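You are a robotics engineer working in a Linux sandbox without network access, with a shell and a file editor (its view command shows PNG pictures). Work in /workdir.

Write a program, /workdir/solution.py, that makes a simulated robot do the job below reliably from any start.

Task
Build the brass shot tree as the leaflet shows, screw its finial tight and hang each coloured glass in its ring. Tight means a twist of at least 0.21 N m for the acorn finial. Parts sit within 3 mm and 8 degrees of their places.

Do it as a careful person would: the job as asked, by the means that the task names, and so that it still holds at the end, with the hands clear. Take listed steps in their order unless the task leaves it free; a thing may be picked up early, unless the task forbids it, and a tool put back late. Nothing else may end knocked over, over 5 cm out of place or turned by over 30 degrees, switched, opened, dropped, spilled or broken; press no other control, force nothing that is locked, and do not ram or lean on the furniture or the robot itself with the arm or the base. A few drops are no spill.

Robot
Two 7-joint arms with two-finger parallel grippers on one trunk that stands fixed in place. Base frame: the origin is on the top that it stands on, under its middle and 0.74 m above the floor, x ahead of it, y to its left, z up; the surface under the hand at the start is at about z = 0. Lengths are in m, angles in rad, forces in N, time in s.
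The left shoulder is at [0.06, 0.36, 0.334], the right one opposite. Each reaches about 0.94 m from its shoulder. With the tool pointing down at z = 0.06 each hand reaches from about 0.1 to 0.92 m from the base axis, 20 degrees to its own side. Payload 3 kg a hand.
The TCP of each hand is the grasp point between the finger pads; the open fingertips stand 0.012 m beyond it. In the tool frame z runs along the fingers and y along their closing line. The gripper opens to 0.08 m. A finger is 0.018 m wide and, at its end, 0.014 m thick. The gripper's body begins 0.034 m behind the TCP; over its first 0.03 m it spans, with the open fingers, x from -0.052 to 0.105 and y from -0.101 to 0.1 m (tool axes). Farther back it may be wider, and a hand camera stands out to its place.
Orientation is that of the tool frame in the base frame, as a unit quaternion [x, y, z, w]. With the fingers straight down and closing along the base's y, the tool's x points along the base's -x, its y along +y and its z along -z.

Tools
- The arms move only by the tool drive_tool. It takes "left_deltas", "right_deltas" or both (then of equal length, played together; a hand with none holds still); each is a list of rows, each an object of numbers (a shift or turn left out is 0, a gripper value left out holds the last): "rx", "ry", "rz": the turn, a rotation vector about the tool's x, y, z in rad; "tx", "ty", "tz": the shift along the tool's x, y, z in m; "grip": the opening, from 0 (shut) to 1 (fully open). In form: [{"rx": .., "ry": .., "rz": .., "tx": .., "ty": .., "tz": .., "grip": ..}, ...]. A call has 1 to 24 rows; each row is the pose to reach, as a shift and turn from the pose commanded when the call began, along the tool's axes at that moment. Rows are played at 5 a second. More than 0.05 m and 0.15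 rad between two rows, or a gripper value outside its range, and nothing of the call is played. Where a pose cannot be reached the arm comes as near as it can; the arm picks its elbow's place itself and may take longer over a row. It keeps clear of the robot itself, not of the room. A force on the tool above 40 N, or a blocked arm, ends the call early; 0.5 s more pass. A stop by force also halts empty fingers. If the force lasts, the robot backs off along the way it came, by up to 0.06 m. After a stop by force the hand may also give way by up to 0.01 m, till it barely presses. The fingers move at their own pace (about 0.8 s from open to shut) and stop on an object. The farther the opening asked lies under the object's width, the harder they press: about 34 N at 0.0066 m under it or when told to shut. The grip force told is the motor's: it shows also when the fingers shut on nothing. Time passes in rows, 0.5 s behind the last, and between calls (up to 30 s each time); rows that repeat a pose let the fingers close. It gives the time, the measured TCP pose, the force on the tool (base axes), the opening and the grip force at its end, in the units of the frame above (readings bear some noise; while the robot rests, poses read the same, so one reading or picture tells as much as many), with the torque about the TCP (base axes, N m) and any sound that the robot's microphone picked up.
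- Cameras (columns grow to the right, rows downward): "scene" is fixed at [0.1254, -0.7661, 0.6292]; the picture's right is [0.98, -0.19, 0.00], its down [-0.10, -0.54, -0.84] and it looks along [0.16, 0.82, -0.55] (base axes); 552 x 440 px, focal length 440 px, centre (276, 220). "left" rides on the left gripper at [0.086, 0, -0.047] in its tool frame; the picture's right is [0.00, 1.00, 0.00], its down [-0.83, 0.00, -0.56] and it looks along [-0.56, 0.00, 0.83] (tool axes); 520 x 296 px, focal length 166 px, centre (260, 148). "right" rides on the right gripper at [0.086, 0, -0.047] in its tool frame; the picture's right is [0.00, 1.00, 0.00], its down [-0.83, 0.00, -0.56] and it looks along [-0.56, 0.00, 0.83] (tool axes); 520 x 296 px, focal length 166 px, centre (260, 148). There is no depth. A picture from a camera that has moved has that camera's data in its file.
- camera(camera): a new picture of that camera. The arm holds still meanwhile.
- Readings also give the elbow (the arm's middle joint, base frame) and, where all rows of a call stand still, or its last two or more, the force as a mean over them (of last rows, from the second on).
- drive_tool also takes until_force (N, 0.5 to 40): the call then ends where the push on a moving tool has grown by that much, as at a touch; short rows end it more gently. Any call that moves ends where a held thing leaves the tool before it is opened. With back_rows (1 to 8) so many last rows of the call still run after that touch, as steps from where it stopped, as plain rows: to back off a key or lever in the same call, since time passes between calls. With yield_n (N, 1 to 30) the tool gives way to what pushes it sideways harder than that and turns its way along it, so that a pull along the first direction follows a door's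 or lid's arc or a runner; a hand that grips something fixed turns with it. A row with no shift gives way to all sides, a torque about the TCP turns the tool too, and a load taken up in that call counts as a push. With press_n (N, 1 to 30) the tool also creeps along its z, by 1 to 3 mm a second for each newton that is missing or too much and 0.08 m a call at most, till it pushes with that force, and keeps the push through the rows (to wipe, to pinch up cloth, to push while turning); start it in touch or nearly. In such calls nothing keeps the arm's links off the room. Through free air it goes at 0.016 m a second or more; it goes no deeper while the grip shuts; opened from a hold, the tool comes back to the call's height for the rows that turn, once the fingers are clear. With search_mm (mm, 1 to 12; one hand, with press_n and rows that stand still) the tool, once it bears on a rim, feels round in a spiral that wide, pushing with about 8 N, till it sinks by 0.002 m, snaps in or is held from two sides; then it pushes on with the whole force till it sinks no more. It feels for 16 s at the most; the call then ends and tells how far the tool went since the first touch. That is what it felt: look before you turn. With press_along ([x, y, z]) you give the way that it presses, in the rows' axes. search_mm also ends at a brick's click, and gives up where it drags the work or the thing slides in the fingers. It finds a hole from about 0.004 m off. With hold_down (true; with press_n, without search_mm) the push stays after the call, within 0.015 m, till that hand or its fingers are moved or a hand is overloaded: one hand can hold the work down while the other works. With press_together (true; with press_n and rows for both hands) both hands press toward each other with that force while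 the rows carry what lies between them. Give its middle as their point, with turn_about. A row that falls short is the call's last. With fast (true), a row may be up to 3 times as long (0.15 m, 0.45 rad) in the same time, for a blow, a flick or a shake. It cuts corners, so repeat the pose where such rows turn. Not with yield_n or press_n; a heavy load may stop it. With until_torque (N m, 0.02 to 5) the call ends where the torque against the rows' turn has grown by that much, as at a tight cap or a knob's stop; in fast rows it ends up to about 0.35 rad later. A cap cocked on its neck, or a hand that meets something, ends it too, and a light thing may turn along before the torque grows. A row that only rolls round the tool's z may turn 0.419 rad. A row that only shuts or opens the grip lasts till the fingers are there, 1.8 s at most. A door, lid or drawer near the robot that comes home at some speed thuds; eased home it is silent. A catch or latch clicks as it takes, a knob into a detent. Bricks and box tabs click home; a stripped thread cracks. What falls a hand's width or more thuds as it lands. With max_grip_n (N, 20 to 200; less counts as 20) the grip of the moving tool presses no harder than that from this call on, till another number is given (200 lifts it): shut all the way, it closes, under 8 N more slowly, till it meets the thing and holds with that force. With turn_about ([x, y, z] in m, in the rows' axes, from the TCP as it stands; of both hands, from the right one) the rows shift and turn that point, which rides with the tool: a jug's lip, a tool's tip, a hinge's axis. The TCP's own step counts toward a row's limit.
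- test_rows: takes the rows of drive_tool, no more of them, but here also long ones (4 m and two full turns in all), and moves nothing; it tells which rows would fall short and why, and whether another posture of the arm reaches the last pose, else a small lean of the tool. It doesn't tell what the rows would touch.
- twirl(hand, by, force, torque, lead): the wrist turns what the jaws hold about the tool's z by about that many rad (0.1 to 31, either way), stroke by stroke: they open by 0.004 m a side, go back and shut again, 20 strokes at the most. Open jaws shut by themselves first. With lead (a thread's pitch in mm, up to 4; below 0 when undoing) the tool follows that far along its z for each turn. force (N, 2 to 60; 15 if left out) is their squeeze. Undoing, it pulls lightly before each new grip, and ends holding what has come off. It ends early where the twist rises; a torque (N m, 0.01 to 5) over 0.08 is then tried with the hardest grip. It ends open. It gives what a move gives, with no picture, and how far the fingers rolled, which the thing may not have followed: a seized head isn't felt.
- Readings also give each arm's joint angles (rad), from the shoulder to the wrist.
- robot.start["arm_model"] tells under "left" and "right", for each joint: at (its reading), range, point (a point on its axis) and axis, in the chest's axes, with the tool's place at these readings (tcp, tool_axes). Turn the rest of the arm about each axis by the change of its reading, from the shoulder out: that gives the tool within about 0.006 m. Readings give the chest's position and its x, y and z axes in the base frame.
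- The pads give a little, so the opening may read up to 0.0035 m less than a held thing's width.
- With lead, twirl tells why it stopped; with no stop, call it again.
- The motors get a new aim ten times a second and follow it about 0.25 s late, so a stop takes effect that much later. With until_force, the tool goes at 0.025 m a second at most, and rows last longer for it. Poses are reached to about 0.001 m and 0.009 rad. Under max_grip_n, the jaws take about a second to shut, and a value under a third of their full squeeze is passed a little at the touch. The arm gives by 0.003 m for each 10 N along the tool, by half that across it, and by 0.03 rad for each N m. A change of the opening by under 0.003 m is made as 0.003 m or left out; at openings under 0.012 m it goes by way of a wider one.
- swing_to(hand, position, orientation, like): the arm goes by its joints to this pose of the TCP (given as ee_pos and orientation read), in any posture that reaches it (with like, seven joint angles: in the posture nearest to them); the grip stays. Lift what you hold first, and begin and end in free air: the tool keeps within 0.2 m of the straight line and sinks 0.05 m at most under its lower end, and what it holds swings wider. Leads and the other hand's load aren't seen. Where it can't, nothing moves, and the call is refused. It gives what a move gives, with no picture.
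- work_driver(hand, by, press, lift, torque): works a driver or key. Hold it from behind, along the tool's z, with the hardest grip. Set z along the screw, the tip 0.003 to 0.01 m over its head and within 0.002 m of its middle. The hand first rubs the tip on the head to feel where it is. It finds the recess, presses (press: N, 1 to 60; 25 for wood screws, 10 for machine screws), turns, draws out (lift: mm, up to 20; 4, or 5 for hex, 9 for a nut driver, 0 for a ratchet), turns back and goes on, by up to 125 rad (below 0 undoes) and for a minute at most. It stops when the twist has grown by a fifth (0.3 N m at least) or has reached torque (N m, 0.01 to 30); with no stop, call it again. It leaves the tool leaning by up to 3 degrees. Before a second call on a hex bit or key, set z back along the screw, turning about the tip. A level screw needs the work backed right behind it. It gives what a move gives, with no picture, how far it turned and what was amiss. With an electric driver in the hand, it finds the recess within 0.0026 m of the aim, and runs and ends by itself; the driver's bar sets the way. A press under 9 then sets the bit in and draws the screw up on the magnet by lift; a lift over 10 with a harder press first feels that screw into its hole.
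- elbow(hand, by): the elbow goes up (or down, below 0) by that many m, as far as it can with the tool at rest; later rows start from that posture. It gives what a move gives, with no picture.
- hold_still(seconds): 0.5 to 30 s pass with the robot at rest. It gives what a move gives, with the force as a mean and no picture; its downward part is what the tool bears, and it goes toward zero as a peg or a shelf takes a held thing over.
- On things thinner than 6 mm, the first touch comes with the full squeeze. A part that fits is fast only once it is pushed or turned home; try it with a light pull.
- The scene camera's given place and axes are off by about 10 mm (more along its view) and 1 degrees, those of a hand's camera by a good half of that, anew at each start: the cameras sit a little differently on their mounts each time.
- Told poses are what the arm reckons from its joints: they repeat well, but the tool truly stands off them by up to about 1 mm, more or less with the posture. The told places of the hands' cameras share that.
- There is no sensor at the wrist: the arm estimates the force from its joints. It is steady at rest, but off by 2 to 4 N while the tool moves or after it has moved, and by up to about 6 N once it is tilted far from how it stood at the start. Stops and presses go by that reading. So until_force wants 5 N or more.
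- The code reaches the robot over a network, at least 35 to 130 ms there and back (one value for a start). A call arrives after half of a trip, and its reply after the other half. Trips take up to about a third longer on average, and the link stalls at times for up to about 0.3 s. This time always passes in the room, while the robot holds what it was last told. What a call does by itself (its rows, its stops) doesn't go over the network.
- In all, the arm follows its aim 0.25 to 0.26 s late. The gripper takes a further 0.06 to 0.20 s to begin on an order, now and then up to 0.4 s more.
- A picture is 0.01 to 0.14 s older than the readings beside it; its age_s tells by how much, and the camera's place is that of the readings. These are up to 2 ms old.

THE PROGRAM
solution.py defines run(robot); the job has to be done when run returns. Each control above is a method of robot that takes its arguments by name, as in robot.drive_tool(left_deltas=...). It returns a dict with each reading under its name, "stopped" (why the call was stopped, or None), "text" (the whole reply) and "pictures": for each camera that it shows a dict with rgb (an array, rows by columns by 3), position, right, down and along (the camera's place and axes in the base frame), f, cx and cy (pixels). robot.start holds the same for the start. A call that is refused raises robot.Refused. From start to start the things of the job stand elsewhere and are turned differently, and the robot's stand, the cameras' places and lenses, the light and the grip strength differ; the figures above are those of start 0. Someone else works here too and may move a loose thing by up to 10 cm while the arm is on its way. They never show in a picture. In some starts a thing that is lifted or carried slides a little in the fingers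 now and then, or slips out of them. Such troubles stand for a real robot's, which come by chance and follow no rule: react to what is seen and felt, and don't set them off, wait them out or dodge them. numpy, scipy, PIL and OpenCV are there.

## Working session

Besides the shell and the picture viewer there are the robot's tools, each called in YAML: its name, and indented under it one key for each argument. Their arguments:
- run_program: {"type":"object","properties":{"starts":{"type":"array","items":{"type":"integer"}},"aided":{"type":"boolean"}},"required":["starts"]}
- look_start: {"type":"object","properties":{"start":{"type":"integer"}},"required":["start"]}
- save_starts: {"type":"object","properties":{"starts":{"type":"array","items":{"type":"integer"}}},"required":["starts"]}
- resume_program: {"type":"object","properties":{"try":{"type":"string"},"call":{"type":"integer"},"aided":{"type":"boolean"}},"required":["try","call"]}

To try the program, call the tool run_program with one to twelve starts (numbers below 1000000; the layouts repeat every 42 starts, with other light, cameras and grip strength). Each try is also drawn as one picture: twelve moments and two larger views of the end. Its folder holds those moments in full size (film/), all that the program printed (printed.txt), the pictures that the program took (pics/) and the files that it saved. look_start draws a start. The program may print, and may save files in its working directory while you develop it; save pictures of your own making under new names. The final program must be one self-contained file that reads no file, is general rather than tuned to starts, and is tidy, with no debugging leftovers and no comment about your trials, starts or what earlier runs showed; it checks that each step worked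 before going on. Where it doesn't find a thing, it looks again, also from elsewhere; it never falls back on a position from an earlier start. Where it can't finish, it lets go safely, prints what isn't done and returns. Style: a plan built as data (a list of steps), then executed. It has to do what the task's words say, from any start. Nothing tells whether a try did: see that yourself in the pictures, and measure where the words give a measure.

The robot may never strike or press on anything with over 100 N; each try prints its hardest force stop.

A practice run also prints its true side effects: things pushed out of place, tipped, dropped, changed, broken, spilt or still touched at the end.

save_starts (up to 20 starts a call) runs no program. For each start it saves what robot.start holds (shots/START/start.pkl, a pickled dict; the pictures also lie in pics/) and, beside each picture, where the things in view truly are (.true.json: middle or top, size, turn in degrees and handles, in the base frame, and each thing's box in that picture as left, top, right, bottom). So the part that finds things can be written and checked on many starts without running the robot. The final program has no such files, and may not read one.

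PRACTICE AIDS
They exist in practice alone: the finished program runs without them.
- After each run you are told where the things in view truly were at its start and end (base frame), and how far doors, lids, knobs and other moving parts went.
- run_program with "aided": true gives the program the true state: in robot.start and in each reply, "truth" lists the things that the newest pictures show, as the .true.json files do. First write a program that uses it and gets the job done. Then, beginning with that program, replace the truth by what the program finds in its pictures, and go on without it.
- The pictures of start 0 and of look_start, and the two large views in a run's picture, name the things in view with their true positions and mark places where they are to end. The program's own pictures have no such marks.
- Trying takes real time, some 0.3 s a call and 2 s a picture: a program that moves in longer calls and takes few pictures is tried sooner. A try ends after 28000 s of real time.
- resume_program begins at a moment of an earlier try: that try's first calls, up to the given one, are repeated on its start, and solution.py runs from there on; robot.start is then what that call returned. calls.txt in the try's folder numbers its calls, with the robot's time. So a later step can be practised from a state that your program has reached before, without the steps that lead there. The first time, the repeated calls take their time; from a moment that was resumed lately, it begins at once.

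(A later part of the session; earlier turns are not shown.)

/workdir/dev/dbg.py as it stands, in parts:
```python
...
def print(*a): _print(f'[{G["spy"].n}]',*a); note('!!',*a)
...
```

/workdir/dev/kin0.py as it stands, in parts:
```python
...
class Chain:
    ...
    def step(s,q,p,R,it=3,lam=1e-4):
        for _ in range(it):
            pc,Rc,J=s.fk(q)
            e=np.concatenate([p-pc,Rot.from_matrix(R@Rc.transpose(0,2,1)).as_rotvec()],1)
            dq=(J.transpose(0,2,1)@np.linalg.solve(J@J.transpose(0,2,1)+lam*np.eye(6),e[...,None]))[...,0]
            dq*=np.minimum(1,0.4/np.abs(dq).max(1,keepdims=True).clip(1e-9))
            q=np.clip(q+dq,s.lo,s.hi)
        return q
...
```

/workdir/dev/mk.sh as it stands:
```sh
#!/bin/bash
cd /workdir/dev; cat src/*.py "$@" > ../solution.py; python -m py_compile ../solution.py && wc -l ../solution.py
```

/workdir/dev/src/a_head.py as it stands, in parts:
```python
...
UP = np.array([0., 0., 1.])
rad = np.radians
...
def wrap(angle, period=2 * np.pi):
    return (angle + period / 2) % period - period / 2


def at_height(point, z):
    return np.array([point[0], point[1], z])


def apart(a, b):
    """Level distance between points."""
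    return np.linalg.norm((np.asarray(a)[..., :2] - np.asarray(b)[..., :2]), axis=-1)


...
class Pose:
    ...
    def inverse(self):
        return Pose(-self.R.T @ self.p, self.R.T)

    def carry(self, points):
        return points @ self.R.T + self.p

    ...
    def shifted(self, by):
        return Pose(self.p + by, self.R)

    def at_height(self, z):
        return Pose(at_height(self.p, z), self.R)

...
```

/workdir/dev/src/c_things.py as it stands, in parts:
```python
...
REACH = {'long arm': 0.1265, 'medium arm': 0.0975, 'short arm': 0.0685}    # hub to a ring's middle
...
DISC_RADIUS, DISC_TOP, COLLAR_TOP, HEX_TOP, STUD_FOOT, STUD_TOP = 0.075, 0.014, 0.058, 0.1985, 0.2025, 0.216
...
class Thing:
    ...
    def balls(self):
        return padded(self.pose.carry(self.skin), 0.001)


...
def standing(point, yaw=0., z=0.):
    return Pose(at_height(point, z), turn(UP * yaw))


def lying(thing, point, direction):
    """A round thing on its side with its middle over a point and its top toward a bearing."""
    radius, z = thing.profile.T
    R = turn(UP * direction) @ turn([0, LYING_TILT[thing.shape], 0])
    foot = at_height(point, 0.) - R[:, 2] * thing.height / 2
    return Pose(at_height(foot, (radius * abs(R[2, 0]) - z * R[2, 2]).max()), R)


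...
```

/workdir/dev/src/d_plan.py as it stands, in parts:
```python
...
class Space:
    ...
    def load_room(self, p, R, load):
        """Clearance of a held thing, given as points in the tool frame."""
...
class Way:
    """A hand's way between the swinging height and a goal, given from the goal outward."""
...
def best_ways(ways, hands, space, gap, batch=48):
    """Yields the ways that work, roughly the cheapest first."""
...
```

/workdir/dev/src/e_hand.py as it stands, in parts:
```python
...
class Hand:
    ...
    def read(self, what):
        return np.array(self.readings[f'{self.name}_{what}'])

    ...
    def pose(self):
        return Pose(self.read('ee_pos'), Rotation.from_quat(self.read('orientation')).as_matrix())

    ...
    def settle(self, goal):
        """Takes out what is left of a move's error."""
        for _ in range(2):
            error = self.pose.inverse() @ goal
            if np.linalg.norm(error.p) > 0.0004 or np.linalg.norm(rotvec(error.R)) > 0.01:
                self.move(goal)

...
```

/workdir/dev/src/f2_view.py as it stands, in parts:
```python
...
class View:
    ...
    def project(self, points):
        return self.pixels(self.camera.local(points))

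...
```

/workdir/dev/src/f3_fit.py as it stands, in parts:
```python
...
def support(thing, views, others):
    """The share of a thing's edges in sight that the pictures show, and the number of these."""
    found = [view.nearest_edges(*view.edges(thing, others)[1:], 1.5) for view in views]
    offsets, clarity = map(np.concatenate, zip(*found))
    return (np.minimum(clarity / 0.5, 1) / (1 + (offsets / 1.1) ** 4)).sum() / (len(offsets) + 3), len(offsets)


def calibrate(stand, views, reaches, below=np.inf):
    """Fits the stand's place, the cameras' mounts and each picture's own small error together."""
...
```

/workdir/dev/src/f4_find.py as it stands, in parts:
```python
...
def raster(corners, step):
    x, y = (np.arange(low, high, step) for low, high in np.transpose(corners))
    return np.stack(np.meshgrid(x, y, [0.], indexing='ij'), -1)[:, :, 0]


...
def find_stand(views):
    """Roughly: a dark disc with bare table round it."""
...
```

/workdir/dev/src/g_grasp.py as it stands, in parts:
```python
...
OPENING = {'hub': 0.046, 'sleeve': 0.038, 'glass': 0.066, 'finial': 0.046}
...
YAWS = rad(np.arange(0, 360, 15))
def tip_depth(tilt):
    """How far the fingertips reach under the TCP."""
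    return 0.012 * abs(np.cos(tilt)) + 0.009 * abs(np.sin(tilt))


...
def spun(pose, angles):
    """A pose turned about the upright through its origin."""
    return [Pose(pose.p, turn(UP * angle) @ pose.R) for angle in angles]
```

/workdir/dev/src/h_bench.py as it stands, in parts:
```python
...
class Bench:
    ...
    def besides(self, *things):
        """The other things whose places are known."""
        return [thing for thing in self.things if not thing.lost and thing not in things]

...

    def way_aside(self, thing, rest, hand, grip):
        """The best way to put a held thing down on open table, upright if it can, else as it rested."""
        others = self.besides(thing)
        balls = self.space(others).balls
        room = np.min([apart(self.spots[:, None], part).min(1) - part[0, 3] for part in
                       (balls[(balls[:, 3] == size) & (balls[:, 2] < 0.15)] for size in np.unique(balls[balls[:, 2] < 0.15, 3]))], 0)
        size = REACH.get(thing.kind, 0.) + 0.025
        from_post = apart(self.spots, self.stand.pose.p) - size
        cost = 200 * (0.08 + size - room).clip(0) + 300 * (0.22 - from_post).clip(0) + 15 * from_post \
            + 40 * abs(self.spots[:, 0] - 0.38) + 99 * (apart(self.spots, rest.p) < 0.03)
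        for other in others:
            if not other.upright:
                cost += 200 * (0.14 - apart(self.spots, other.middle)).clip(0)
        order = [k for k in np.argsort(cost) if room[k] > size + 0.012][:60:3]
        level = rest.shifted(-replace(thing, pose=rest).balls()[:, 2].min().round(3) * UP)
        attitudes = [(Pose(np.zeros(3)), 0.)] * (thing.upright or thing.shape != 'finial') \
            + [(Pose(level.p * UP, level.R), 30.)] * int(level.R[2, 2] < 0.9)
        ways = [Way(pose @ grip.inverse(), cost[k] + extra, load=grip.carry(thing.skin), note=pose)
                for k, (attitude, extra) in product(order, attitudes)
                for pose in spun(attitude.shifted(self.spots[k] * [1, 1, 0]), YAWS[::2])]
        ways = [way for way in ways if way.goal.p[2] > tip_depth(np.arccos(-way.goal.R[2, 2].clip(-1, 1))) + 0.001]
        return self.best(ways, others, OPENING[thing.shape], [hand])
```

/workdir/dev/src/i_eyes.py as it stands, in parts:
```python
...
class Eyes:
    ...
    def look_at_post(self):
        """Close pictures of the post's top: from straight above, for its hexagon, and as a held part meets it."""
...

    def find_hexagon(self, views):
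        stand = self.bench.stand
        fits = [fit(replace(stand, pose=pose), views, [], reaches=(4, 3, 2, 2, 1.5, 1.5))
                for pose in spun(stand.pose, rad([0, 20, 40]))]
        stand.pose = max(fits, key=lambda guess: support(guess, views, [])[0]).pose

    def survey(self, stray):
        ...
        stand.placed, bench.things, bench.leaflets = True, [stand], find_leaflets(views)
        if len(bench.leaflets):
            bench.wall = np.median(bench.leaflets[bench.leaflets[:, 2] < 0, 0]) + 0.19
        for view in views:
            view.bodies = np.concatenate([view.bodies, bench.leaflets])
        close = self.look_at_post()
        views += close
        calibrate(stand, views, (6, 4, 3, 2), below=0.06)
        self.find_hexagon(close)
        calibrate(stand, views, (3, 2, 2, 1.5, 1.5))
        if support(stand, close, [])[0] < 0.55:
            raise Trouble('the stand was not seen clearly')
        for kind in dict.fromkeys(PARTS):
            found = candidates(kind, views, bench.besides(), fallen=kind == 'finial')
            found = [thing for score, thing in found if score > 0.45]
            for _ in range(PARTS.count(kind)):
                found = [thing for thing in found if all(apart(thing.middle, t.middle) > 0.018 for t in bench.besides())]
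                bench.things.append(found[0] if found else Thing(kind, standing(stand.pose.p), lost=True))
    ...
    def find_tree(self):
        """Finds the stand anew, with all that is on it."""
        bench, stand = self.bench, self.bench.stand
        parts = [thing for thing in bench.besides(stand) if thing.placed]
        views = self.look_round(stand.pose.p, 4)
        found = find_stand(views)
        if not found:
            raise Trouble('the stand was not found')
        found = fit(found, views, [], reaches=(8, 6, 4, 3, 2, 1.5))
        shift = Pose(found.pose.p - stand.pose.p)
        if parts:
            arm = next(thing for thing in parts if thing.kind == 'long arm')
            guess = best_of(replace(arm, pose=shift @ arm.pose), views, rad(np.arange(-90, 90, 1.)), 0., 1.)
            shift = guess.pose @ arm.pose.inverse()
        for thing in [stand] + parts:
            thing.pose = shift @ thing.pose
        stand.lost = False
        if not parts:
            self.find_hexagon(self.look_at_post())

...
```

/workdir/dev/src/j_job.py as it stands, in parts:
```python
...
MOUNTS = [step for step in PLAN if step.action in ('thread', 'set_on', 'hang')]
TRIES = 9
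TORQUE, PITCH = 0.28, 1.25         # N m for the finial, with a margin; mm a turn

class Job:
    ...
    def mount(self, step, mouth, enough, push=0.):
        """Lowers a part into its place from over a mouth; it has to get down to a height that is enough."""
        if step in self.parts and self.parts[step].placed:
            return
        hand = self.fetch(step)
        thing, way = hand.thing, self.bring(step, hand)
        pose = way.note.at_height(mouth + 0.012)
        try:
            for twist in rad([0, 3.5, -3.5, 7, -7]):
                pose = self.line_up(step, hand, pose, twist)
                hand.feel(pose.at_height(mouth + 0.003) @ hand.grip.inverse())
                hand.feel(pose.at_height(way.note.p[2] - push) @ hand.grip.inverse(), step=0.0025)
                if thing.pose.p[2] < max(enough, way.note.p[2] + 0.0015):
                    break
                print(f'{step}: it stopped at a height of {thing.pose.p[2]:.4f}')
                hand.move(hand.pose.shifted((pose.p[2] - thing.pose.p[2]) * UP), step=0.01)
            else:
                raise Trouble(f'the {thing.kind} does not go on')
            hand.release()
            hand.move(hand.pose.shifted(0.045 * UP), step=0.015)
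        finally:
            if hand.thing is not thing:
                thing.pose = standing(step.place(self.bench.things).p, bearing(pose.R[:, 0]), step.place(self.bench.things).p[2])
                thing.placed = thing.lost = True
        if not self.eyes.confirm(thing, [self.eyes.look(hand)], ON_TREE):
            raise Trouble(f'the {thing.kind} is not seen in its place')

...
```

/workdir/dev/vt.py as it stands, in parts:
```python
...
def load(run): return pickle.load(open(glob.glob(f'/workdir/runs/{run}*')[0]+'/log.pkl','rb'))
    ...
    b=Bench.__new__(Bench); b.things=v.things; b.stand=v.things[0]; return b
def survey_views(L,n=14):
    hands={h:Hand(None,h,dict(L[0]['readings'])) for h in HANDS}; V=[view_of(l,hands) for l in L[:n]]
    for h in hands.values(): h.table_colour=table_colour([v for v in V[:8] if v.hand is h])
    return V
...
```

View /workdir/v/a.png

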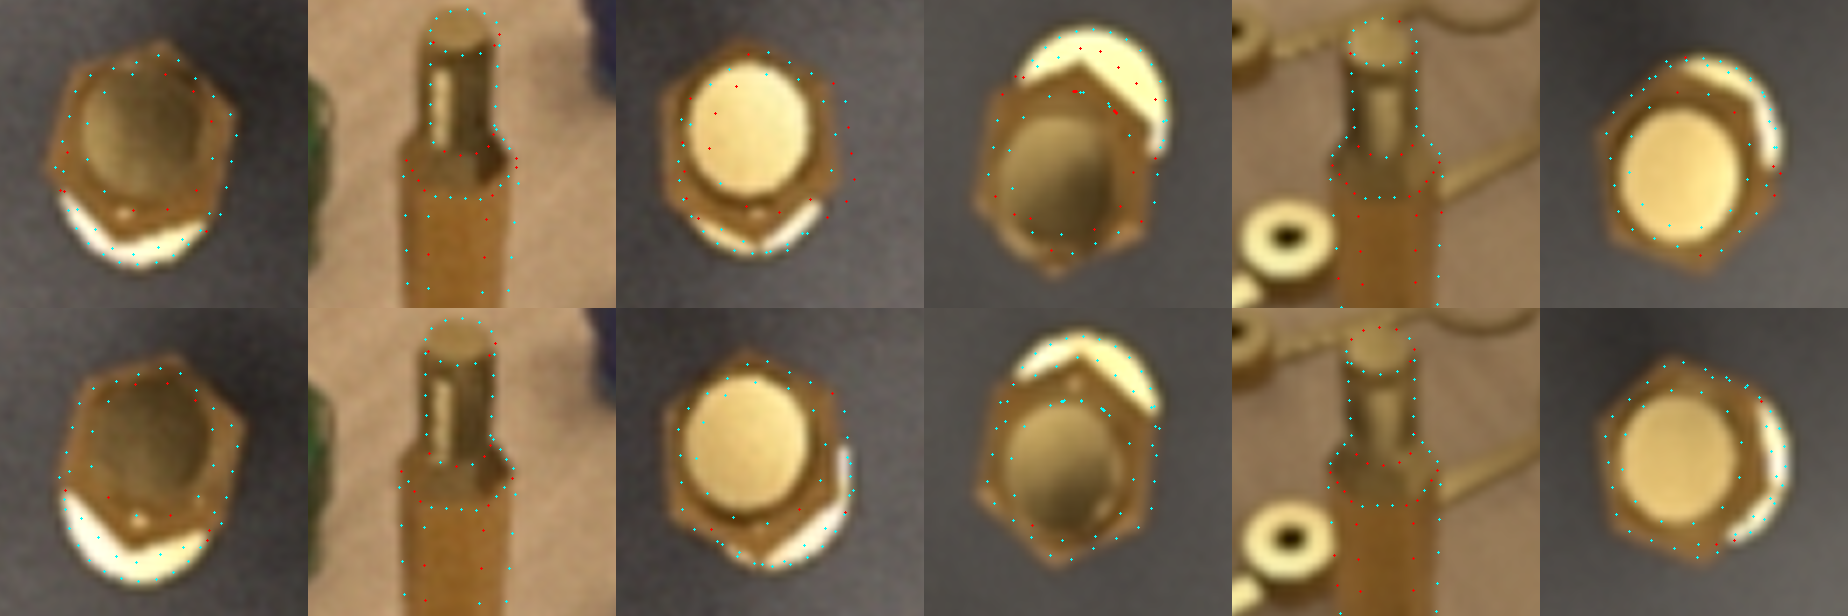

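```bash
cd /workdir/dev; cat >> src/f4_find.py <<'E'


def hexagon_yaw(stand, views):
    """The bearing of a corner of the post, from the directions of the edges round its top."""
    patch = raster([[-0.009] * 2, [0.009] * 2], 0.0002)
    inside, total = apart(patch, UP) < 0.0085, 0
    for view in views:
        if apart(view.camera.p, stand.pose.p) < 0.01:
            pixels = view.project(patch + at_height(stand.pose.p, HEX_TOP)).astype(np.float32)
            image = cv2.GaussianBlur(np.log(cv2.remap(view.rgb, pixels, None, cv2.INTER_CUBIC).clip(0) + 10), (0, 0), 1.5)
            x, y = np.gradient(image @ np.array([1., 0., -0.5]))
            slope = x + 1j * y
            total += (inside * slope ** 6 / (abs(slope) ** 4 + 1e-12) / (abs(slope) ** 2 + 0.05 ** 2)).sum()
    return np.angle(-total) / 6
E
cat > /tmp/q.py <<'E'
exec(open('/workdir/dev/vt.py').read())
def old(run):
    L=pickle.load(open(f'/workdir/runs/{run}/log.pkl','rb')); out=[]
    for tag,c,s in L:
        p=dict(s['pictures'][c]); p['rgb']=cv2.imencode('.png',p['rgb'])[1]
        out.append(dict(hand=c,readings=s,pic=p,truth=s['truth'],things=[],held=None,grip=None,bodies=np.zeros((1,4)),tag=tag))
    return [l for l in out if l['tag']=='survey']+[l for l in out if l['tag']!='survey']
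for run in ('030','029','017_start0','017_start7','017_start11','017_start34'):
    L=old(run) if len(run)>3 else load(run)['log']; V=survey_views(L); W,N=V[:8],V[8:]; ty=[t['yaw'] for l in L for t in l['truth'] if t['name']=='tree stand'][0]
    S=find_stand(W); calibrate(S,W,(10,8,6,3,2),0.02); calibrate(S,W,(4,3,2,1.5))
    for v in N: v.settle(v.error)
    calibrate(S,V,(6,4,3,2),0.06); y=hexagon_yaw(S,N); e=lambda y:'%.1f'%wrap(np.degrees(y)-ty,60)
    each=[e(hexagon_yaw(S,[v])) for v in N if apart(v.camera.p,S.pose.p)<0.01]
    S.pose=standing(S.pose.p,y); calibrate(S,V,(5,4,3,2,2,1.5,1.5))
    print(run,'harm',e(y),each,'calib',e(S.yaw),'harm again',e(hexagon_yaw(S,N)),'sup %.2f'%support(S,N,[])[0])
L=load('030')['log']
for l in L[15:24]:
    t=[t for t in l['truth'] if 'long' in t['name']][0]; print(l['call'],np.array(t['centre'])-l['readings']['right_ee_pos'],t['size'],t['tilt'],t['foot_top_z'],l['readings']['right_ee_pos'][2],l['pic'].get('age_s'))
E
python /tmp/q.py
```

```text
030 harm -1.5 ['-1.9', '-1.4', '0.1', '-2.1'] calib -0.6 harm again -1.5 sup 0.86
029 harm -0.1 ['-0.6', '0.6', '0.7', '-0.9'] calib 0.2 harm again -0.1 sup 0.84
017_start0 harm -0.8 ['0.1', '-1.9', '-1.3', '-0.3'] calib -0.8 harm again -0.8 sup 0.84
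017_start7 harm 0.7 ['-0.1', '1.7', '1.2', '0.4'] calib 1.1 harm again 0.7 sup 0.82
017_start11 harm 0.4 ['0.4', '0.5', '-1.7', '1.9'] calib 1.0 harm again 0.3 sup 0.91
017_start34 harm 1.5 ['-1.3', '-0.2', '4.7', '2.5'] calib 0.3 harm again 1.3 sup 0.88
54 [-0.001  0.001 -0.007] [0.302, 0.049, 0.018] 0 [0.0, 0.018] 0.0164 0.123
60 [ 0.001 -0.    -0.008] [0.302, 0.049, 0.018] 0 [0.333, 0.352] 0.3502 0.137
62 [-0.    -0.    -0.007] [0.302, 0.049, 0.018] 2 [0.226, 0.251] 0.2458 0.119
68 [-0.    -0.    -0.011] [0.302, 0.049, 0.018] 2 [0.222, 0.246] 0.2453 0.139
70 [ 0.    -0.    -0.011] [0.302, 0.049, 0.018] 0 [0.228, 0.247] 0.2486 0.111
78 [-0.    -0.001 -0.011] [0.302, 0.049, 0.018] 0 [0.227, 0.247] 0.2482 0.11
80 [ 0.001 -0.001 -0.011] [0.302, 0.049, 0.018] 0 [0.228, 0.247] 0.2481 0.135
88 [-0.    -0.001 -0.011] [0.302, 0.049, 0.018] 1 [0.228, 0.248] 0.2486 0.107
90 [ 0.    -0.001 -0.011] [0.302, 0.049, 0.018] 0 [0.228, 0.246] 0.2482 0.139
```

```bash
cd /workdir/dev; cat > ed.py <<'E'
def sub(f,a,b):
    import glob
    f=glob.glob(f'/workdir/dev/src/{f}*.py')[0] if len(f)<3 else f
    s=open(f).read(); assert s.count(a)==1,(f,a,s.count(a)); open(f,'w').write(s.replace(a,b))
def cut(f,a,b,new):
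    import glob
    f=glob.glob(f'/workdir/dev/src/{f}*.py')[0] if len(f)<3 else f
    s=open(f).read(); i=s.index(a); j=s.index(b,i) if b else len(s); open(f,'w').write(s[:i]+new+s[j:])
E
python - <<'E'
from ed import *
cut('i','    def find_hexagon','    def survey','')
sub('i','''        self.find_hexagon(close)
        calibrate(stand, views, (3, 2, 2, 1.5, 1.5))''','''        stand.pose = standing(stand.pose.p, hexagon_yaw(stand, close))
        calibrate(stand, views, (5, 4, 3, 2, 2, 1.5, 1.5))''')
sub('i',"            self.find_hexagon(self.look_at_post())","            stand.pose = standing(stand.pose.p, hexagon_yaw(stand, self.look_at_post()))")
sub('j',"for twist in rad([0, 3.5, -3.5, 7, -7]):","for twist in TWISTS[:None if step.kind in REACH else 4]:")
sub('j',"TRIES = 9\n","TRIES = 7\nTWISTS = rad([0, 0, 4, -4, 8, -8, 13, -13])     # tried in turn where a hub doesn't take the hexagon\n")
cut('h','    def way_aside',None,'''    def way_aside(self, thing, rest, hand, grip):
        """The best way to put a held thing down on open table: upright if it can be, else as it rested."""
        others = self.besides(thing)
        space, spots = self.space(others), self.spots
        low = space.balls[space.balls[:, 2] < 0.15]
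        room = np.min([cKDTree(low[low[:, 3] == size, :2]).query(spots[:, :2])[0] - size
                       for size in np.unique(low[:, 3])], 0)
        from_post = apart(spots, self.stand.pose.p)
        cost = (200 * (0.1 - room).clip(0) + 300 * (0.25 - from_post).clip(0) + 15 * from_post
                + 40 * abs(spots[:, 0] - 0.38) + 99 * (apart(spots, rest.p) < 0.03))
        for other in others:
            if not other.upright:
                cost += 200 * (0.14 - apart(spots, other.middle)).clip(0)
        attitudes = []
        if thing.shape != 'finial' or rest.R[2, 2] > 0.9:
            attitudes.append((Pose(np.zeros(3)), 0.))
        if rest.R[2, 2] < 0.9:
            attitudes.append((Pose(lying(thing, UP, 0.).p * UP, rest.R), 30.))
        options = [(pose, cost[k] + extra) for k in np.argsort(cost)[:90:3] for attitude, extra in attitudes
                   for pose in spun(attitude.shifted(spots[k] * [1, 1, 0]), YAWS[::2])]
        p, R = np.array([pose.p for pose, _ in options]), np.array([pose.R for pose, _ in options])
        on_table = cKDTree(spots[:, :2]).query((thing.skin @ R.transpose(0, 2, 1) + p[:, None])[..., :2])[0].max(1) < 0.045
        options = [option for option, fits in zip(options, on_table & (space.load_room(p, R, thing.skin) > 0.012)) if fits]
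        ways = [Way(pose @ grip.inverse(), cost, load=grip.carry(thing.skin), note=pose)
                for pose, cost in options + [(rest, 150.)]]
        ways = [way for way in ways if way.goal.p[2] > tip_depth(np.arccos(way.goal.R[2, 2].clip(-1, 1))) - 0.002]
        return next(best_ways(ways, [hand], space, OPENING[thing.shape]), None)
''')
E
cat /tmp/m0.txt /tmp/m1.txt; ./mk.sh dbg.py
```

```text
0 ok calls 271 pics 84 cpu 54 (lay 14) R:lon-11 L:sle R:med L:sle+12 R:sho+12 L:ora+12 L:fin-11 R:gre+12 L:gre R:ora-48 R:ora L:blu-12 R:blu-12
set_on the finial: there is no way to take the finial
2 ok calls 338 pics 104 cpu 94 (lay 25) L:sle-24 R:lon L:sle R:med L:sle R:sho-24 L:gre-12 L:ora-24 L:fin-48 L:fin-36 L:fin-29 L:fin-12 R:gre R:gre L:ora-24 L:ora L:blu-24 L:blu-12
4 ok calls 261 pics 84 cpu 38 (lay 10) L:gre L:lon R:sle L:med R:sle-12 R:sho+24 R:fin-18 L:gre R:gre-24 L:ora-36 L:ora L:blu-12 L:blu-11
6 ok calls 291 pics 92 cpu 74 (lay 18) L:sle-62 R:blu L:lon-24 R:sle L:med-12 L:sle-11 L:sho-36 L:gre-24 R:fin+18 L:gre-12 R:gre L:ora+36 L:ora+24 L:blu R:blu
8 ok calls 256 pics 80 cpu 42 (lay 12) R:lon R:sle-11 R:med L:sle R:sho+12 L:fin+24 R:gre L:gre L:ora-24 R:ora-24 L:blu+36 L:blu+36
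set_on the finial: there is no way to take the finial
set_on the finial: there is no way to take the finial
10 FAIL could not set_on the finial calls 122 pics 39 cpu 28 (lay 12) (no green glass) R:lon+12 L:sle-11 R:med-12 L:sle+12 R:sho-24
Traceback (most recent call last):
  File "/workdir/dev/mock.py", line 58, in <module>
    for n in eval(sys.argv[1]): trial(n)
                                ~~~~~^^^
  File "/workdir/dev/mock.py", line 52, in trial
    for step in PLAN: t1=time.time(); job.carry_out(step); TT.append(time.time()-t1)
                                      ~~~~~~~~~~~~~^^^^^^
  File "<string>", line 1478, in carry_out
  File "<string>", line 1503, in find
  File "/workdir/dev/mock.py", line 43, in survey
    b.leaflets=np.concatenate(L); b.clutter=np.concatenate(C) if C else np.zeros((0,4)); s.look_at_post()
               ~~~~~~~~~~~~~~^^^
ValueError: need at least one array to concatenate
1 ok calls 273 pics 84 cpu 43 (lay 11) (no orange glass) L:lon-12 L:sle R:med L:sle R:sho+12 L:fin-18 R:ora-12 L:gre-48 L:gre+24 R:ora R:ora L:blu L:blu+36
3 ok calls 281 pics 88 cpu 70 (lay 18) R:sle-48 R:fin+18 L:lon R:sle R:med L:sle+12 R:sho L:fin-11 L:gre-12 R:gre-12 L:ora-12 L:ora L:blu-12 R:blu
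5 ok calls 310 pics 96 cpu 55 (lay 12) L:gre L:gre L:lon L:sle L:med-24 R:sle+24 R:sho+12 R:fin-5 L:fin-18 L:gre L:gre-11 R:gre R:ora-12 R:ora L:blu R:blu
7 ok calls 267 pics 84 cpu 62 (lay 9) L:fin-18 L:lon L:sle-12 R:med L:sle+12 R:sho+24 L:fin+12 R:gre-11 L:gre L:ora L:ora+12 L:blu-12 L:blu+12
9 ok calls 264 pics 84 cpu 40 (lay 12) L:blu L:lon-12 L:sle-11 L:med L:sle R:sho L:fin-12 L:gre+36 L:gre L:ora+36 L:ora L:blu L:blu
11 ok calls 303 pics 92 cpu 53 (lay 12) R:lon L:sle-12 R:med+24 R:sle+24 R:sho-24 L:ora-12 L:blu-12 L:fin-6 L:fin+11 L:gre-35 L:gre+12 R:ora-36 R:ora L:blu L:blu-12
13 ok calls 274 pics 84 cpu 50 (lay 13) L:ora L:lon-12 R:sle+24 L:med R:sle+24 R:sho-24 R:fin+12 L:gre-48 R:gre+12 R:ora L:ora R:blu L:blu
15 ok calls 277 pics 88 cpu 64 (lay 17) R:fin+11 L:ora L:lon L:sle R:med-24 R:sle L:sho L:fin+12 R:gre+12 R:gre L:ora L:ora L:blu+12 L:blu+12
set_on the finial: there is no way to take the finial
set_on the finial: there is no way to take the finial
17 FAIL could not set_on the finial calls 148 pics 47 cpu 38 (lay 12) L:gre L:ora+36 R:lon R:sle-12 R:med L:sle-11 R:sho+12
19 ok calls 326 pics 96 cpu 56 (lay 15) L:fin-18 L:blu R:blu+12 R:lon L:sle R:med-12 L:sle R:sho+12 L:fin-18 R:ora R:gre-48 L:gre-12 R:ora-36 R:ora L:blu L:blu
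21 ok calls 272 pics 84 cpu 41 (lay 9) R:lon L:sle R:med L:sle L:sho-24 R:gre-12 R:fin+24 R:gre-12 L:gre R:ora-12 R:ora L:blu R:blu-35
23 ok calls 283 pics 92 cpu 52 (lay 11) R:blu-12 L:fin-12 R:blu R:lon R:sle+12 R:med+11 R:sle+36 L:sho-12 L:fin-18 R:gre L:gre-48 R:ora L:ora L:blu L:blu
25 ok calls 274 pics 88 cpu 34 (lay 9) L:blu-24 L:lon-12 R:sle R:med R:sle L:sho-24 L:ora L:fin+24 R:gre L:gre+24 L:ora-48 R:ora-12 R:blu L:blu
hang the green glass: the left arm fell short
hang the green glass: the green glass sat badly in the fingers
27 FAIL could not hang the green glass calls 218 pics 63 cpu 30 (lay 8) L:blu-12 L:fin-42 L:lon-12 R:sle+24 R:med L:sle+24 R:sho+12 L:fin-17 L:gre-12 L:gre+24 unreached unreached unreached unreached unreached unreached
29 ok calls 268 pics 84 cpu 41 (lay 12) R:fin-12 L:lon R:sle L:med-12 R:sle L:sho-12 R:fin-12 R:gre L:gre-36 R:ora+12 L:ora R:blu L:blu+11
set_on the finial: there is no way to take the finial
set_on the finial: there is no way to take the finial
31 FAIL could not set_on the finial calls 115 pics 39 cpu 30 (lay 10) R:lon-12 R:sle-24 L:med-12 L:sle-62 L:sho-12
hang the green glass: there is no way to take the blue glass
hang the green glass: there is no way to take the blue glass
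33 FAIL could not hang the green glass calls 141 pics 46 cpu 48 (lay 14) (no green glass) (no blue glass) R:lon-12 L:sle R:med R:sle L:sho-12 L:fin-18
35 ok calls 276 pics 84 cpu 41 (lay 15) L:ora R:lon L:sle R:med-24 L:sle R:sho+12 L:fin-12 R:gre L:gre L:ora+24 L:ora R:blu-12 L:blu+24
37 ok calls 305 pics 92 cpu 41 (lay 12) (no sleeve) L:sle L:fin-29 L:gre-12 L:lon-24 R:sle R:med L:sle R:sho+11 R:fin-24 L:gre+24 R:gre-12 L:ora+24 R:ora-24 L:blu-24 L:blu+36
39 ok calls 272 pics 87 cpu 47 (lay 9) L:ora-36 R:blu+24 L:lon-12 R:sle L:med-24 L:sle-62 L:sho-12 L:fin-11 L:gre+12 R:gre R:ora+12 R:ora-12 R:blu L:blu
set_on the finial: there is no way to take the blue glass
set_on the finial: there is no way to take the blue glass
41 FAIL could not set_on the finial calls 115 pics 39 cpu 37 (lay 12) (no blue glass) (no finial) L:lon R:sle-12 R:med L:sle L:sho-12
1877 ../solution.py
```

run_program:
  starts: [0]
  aided: true

```text
start 0: the program ran to its end; ended at 390 s after 203 calls; force stops 0; side effects: none; picture: runs/031_start0/film.png
truly, at the start (base frame, m): tree stand middle [0.285, 0.044, 0.108], turned -88.0 degrees; long tree arm middle [0.319, 0.171, 0.009], turned 4.0 degrees; spacer sleeve middle [0.227, -0.261, 0.023], turned -113.0 degrees; green shooter glass middle [0.371, -0.264, 0.029], turned 120.0 degrees; green shooter glass middle [0.419, -0.045, 0.029], turned 44.0 degrees; medium tree arm middle [0.342, 0.261, 0.009], turned -4.0 degrees; spacer sleeve middle [0.131, -0.1, 0.023], turned 7.0 degrees; orange shooter glass middle [0.194, -0.185, 0.029], turned 144.0 degrees; orange shooter glass middle [0.294, -0.09, 0.029], turned 90.0 degrees; short tree arm middle [0.318, 0.366, 0.009], turned -11.0 degrees; blue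 shooter glass middle [0.367, -0.181, 0.029], turned 99.0 degrees; blue shooter glass middle [0.444, 0.042, 0.029], turned -43.0 degrees; acorn finial middle [0.291, -0.274, 0.012], turned -30.0 degrees; shot tree leaflet middle [0.618, -0.205, 0.133], turned -90.0 degrees; red dasher bottle middle [0.415, -0.375, 0.05], turned -90.0 degrees; small rye bottle middle [0.44, -0.465, 0.07], turned -90.0 degrees
truly, at the end (base frame, m): tree stand middle [0.285, 0.044, 0.108], turned -88.0 degrees; long tree arm middle [0.286, 0.044, 0.067], turned 32.0 degrees; spacer sleeve middle [0.285, 0.043, 0.163], turned -150.0 degrees; green shooter glass middle [0.371, -0.264, 0.029], turned 120.0 degrees; green shooter glass middle [0.419, -0.045, 0.029], turned 44.0 degrees; medium tree arm middle [0.285, 0.044, 0.131], turned -88.0 degrees; spacer sleeve middle [0.286, 0.044, 0.099], turned 23.0 degrees; orange shooter glass middle [0.194, -0.185, 0.029], turned 144.0 degrees; orange shooter glass middle [0.294, -0.09, 0.029], turned 90.0 degrees; short tree arm middle [0.286, 0.044, 0.195], turned 151.0 degrees; blue shooter glass middle [0.367, -0.181, 0.029], turned 99.0 degrees; blue shooter glass middle [0.444, 0.042, 0.029], turned -43.0 degrees; acorn finial middle [0.292, -0.271, 0.012], turned 21.0 degrees; absinthe glass middle [0.37, 0.695, 0.053], turned -90.0 degrees; copper stirring spoon middle [0.187, -0.727, 0.021], turned -90.0 degrees; absinthe glass middle [0.37, 0.595, 0.053], turned -90.0 degrees
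[163] thread the short arm: the short arm is not where it was
[173] pick_out short arm True like 0.86 from (318.4 365.7 8.9) to (373.5 381.7 8.9) upright ERR (0.5 -0.3 -0.1) yaw -0.1 tilt 0/0
[201] aside finial
[201] set_on the finial: there is no way to take the finial
[201] aside finial
[201] set_on the finial: there is no way to take the finial
[201] aside finial
[201] set_on the finial: there is no way to take the finial
[201] aside finial
[201] set_on the finial: there is no way to take the finial
[201] aside finial
[201] set_on the finial: there is no way to take the finial
[201] aside finial
[201] set_on the finial: there is no way to take the finial
[201] aside finial
[201] set_on the finial: there is no way to take the finial
[201] Stopped: could not set_on the finial. Not done: set_on the finial, tighten the finial, hang the green glass, hang the green glass, hang the orange glass, hang the orange glass, hang the blue glass, hang the blue glass, inspect the parts.
```

```bash
cd /workdir/dev; sed -n '/STEP thread/,/STEP set_on/p' ../runs/031_start0/log.txt | grep -v '^    \[.*[0-9.] $' | grep -v ' pic ' | grep -v '6.0$' | cut -c1-170
```

```text
STEP thread the long arm call 48 cpu 38
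  GRASP long arm right (319.5 170.8 16.6) yaw 34 tilt -12 cost 1.9 out 0
  confirm long arm True like 0.81 shift (0.9 -0.3 0.0) ERR (1.4 -0.4 -0.1) yaw -0.4 tilt 0/0
  neighbours blu 0.89:0.70 med 0.81:0.30 sho 0.58:0.80
  confirm long arm True like 0.74 shift (0.5 0.4 -0.0) ERR (1.8 -0.1 -0.1) yaw -0.5 tilt 0/0
  sight stand sup 0.73/236 shift (0.4 0.6 0.0) ERR (0.7 -0.4 0.0) yaw -0.4 tilt 0/0
  grip long arm True sup 0.82/162 slide (-2.1 -0.2 1.5) [ 0.2  2.  -0.8] ERR (1.2 1.5 -1.1) yaw 0.3 tilt 2/0
  sight stand sup 0.76/218 shift (0.4 0.4 0.0) ERR (0.7 -0.4 0.0) yaw -0.4 tilt 0/0
  grip long arm True sup 0.83/161 slide (-0.3 -0.2 1.1) [0.1 0.4 0.2] ERR (1.2 2.2 -1.5) yaw 0.8 tilt 0/2
    [67] drive r [0.2856, 0.0444, 0.2093] F[1.3, 3.1, -1.7] g0.0278 t139.3 6.0 stopped in row 14 (right hand): the force on the tool changed by as much as was asked; the 
    [68] drive r [0.2856, 0.0445, 0.2067] F[3.3, 3.0, -1.0] g0.0278 t140.7 7.0 stopped in row 3 (right hand): the force on the tool changed by as much as was asked; the c
    [69] drive r [0.2856, 0.0447, 0.2015] F[3.1, 3.3, -2.6] g0.0278 t142.4 8.0 stopped in row 6 (right hand): the force on the tool changed by as much as was asked; the c
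    [70] drive r [0.2855, 0.0447, 0.2] F[2.6, 3.1, -1.1] g0.0278 t143.9 8.0 stopped in row 4 (right hand): the force on the tool changed by as much as was asked; the comm
    [71] drive r [0.2855, 0.0447, 0.2002] F[1.3, -0.9, -0.4] g0.0458 t145.3  heard: thud
  confirm long arm True like 0.87 shift (0.7 0.1 -0.2) ERR (0.4 -0.3 -0.3) yaw -0.2 tilt 1/0
STEP thread the sleeve call 73 cpu 44
  GRASP sleeve left (131.2 -100.5 43.0) yaw -90 tilt 0 cost 1.1 out 0
  confirm sleeve True like 0.91 shift (1.5 0.8 0.0) ERR (1.7 0.3 -0.0) tilt 0/0
  neighbours ora 0.94:0.68 ora 0.63:0.76 sle 0.00:-1.00
  confirm sleeve True like 0.87 shift (-1.2 -0.6 0.0) ERR (0.5 -0.3 -0.0) tilt 0/0
  sight stand sup 0.76/212 shift (-0.1 -0.4 0.0) ERR (0.7 -0.4 0.0) yaw -0.4 tilt 0/0
  grip sleeve True sup 0.75/56 slide (-0.5 0.1 0.4) [-0.1  0.  -0.1] ERR (0.8 -1.1 -0.6) tilt 0/0
  sight stand sup 0.76/203 shift (-0.0 -0.5 0.0) ERR (0.7 -0.4 0.0) yaw -0.4 tilt 0/0
  grip sleeve True sup 0.72/56 slide (-0.1 0.2 0.0) [ 0.   0.  -0.1] ERR (0.4 -0.7 -0.4) tilt 0/0
  confirm sleeve True like 0.68 shift (0.4 -0.3 -0.6) ERR (0.1 -0.7 -0.6) tilt 0/0
STEP thread the medium arm call 100 cpu 48
  GRASP medium arm right (341.5 260.4 15.0) yaw -214 tilt 0 cost 1.2 out 0
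  confirm medium arm True like 0.76 shift (0.2 0.4 0.0) ERR (-0.3 -0.2 -0.1) yaw -0.1 tilt 0/0
  neighbours sho 0.68:0.67
  confirm medium arm True like 0.68 shift (-0.2 0.1 0.0) ERR (-0.5 -0.1 -0.1) yaw -0.3 tilt 0/0
  sight stand sup 0.73/182 shift (0.3 -0.1 0.0) ERR (0.7 -0.4 0.0) yaw -0.4 tilt 0/0
  grip medium arm True sup 0.79/222 slide (-0.6 0.2 2.5) [0.8 0.1 0.5] ERR (-0.0 0.8 -0.5) yaw 0.2 tilt 1/0
  sight stand sup 0.76/168 shift (0.3 0.4 0.0) ERR (0.7 -0.4 0.0) yaw -0.4 tilt 0/0
  grip medium arm True sup 0.80/229 slide (0.1 -0.2 -0.4) [ 0.4 -0.3  0. ] ERR (-0.0 1.2 0.1) yaw -0.7 tilt 0/1
  confirm medium arm True like 0.85 shift (0.2 0.9 -0.1) ERR (0.9 0.5 -0.2) yaw -0.6 tilt 2/0
STEP thread the sleeve call 126 cpu 52
  GRASP sleeve left (227.4 -261.7 43.0) yaw -120 tilt 12 cost 5.7 out 0
  confirm sleeve True like 0.91 shift (-0.2 0.0 0.0) ERR (0.2 -0.7 0.0) tilt 0/0
  neighbours gre 0.51:0.70 ora 0.00:-1.00 ora 0.91:0.68 blu 0.00:-1.00 fin 0.96:0.78
  confirm sleeve True like 0.88 shift (0.2 -0.1 0.0) ERR (0.5 -0.8 0.0) tilt 0/0
  sight stand sup 0.69/140 shift (-0.4 -1.0 0.0) ERR (0.7 -0.4 0.0) yaw -0.4 tilt 0/0
  grip sleeve True sup 0.85/57 slide (-1.7 0.5 0.9) [-0.2  0.6  0.3] ERR (-1.3 -1.4 -0.4) tilt 1/0
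  sight stand sup 0.66/139 shift (-0.7 -1.1 0.0) ERR (0.7 -0.4 0.0) yaw -0.4 tilt 0/0
  grip sleeve True sup 0.83/58 slide (-0.7 0.3 -0.2) [ 0.   0.5 -0.7] ERR (-1.0 -1.5 -0.7) tilt 1/1
  confirm sleeve True like 0.82 shift (-1.5 -1.7 -0.9) ERR (-0.8 -1.1 -0.9) tilt 0/0
STEP thread the short arm call 153 cpu 56
  GRASP short arm right (318.3 365.9 20.1) yaw -236 tilt 12 cost 4.6 out 0
  confirm short arm True like 0.82 shift (0.1 -0.2 0.0) ERR (0.4 -0.3 -0.1) yaw 0.4 tilt 0/0
  neighbours
  confirm short arm False like 0.06 shift (0.0 0.0 0.0) ERR (-54.6 -16.3 -0.1) yaw -0.6 tilt 0/0
!! thread the short arm: the short arm is not where it was
!! pick_out short arm True like 0.86 from (318.4 365.7 8.9) to (373.5 381.7 8.9) upright ERR (0.5 -0.3 -0.1) yaw -0.1 tilt 0/0
  GRASP short arm right (373.5 381.7 20.1) yaw -115 tilt -12 cost 4.9 out 0
  confirm short arm True like 0.82 shift (-0.3 -0.1 0.0) ERR (0.2 -0.5 -0.1) yaw -0.2 tilt 0/0
  neighbours
  confirm short arm True like 0.79 shift (0.8 0.7 0.0) ERR (1.0 0.2 -0.1) yaw -0.2 tilt 0/0
  sight stand sup 0.68/116 shift (0.1 0.6 0.0) ERR (0.7 -0.4 0.0) yaw -0.4 tilt 0/0
  grip short arm True sup 0.80/301 slide (-1.2 -0.5 -0.2) [-0.2 -1.2 -0.2] ERR (0.3 -0.4 -0.5) yaw -0.1 tilt 1/0
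  sight stand sup 0.78/94 shift (0.5 0.0 0.0) ERR (0.7 -0.4 0.0) yaw -0.4 tilt 0/0
  grip short arm True sup 0.82/298 slide (0.3 -0.3 -0.1) [-0.   0.   0.1] ERR (1.0 -0.6 -0.6) yaw 0.5 tilt 0/1
  confirm short arm True like 0.79 shift (0.8 -0.1 -0.1) ERR (0.5 -0.5 -0.2) yaw 0.5 tilt 2/0
STEP set_on the finial call 200 cpu 63
```

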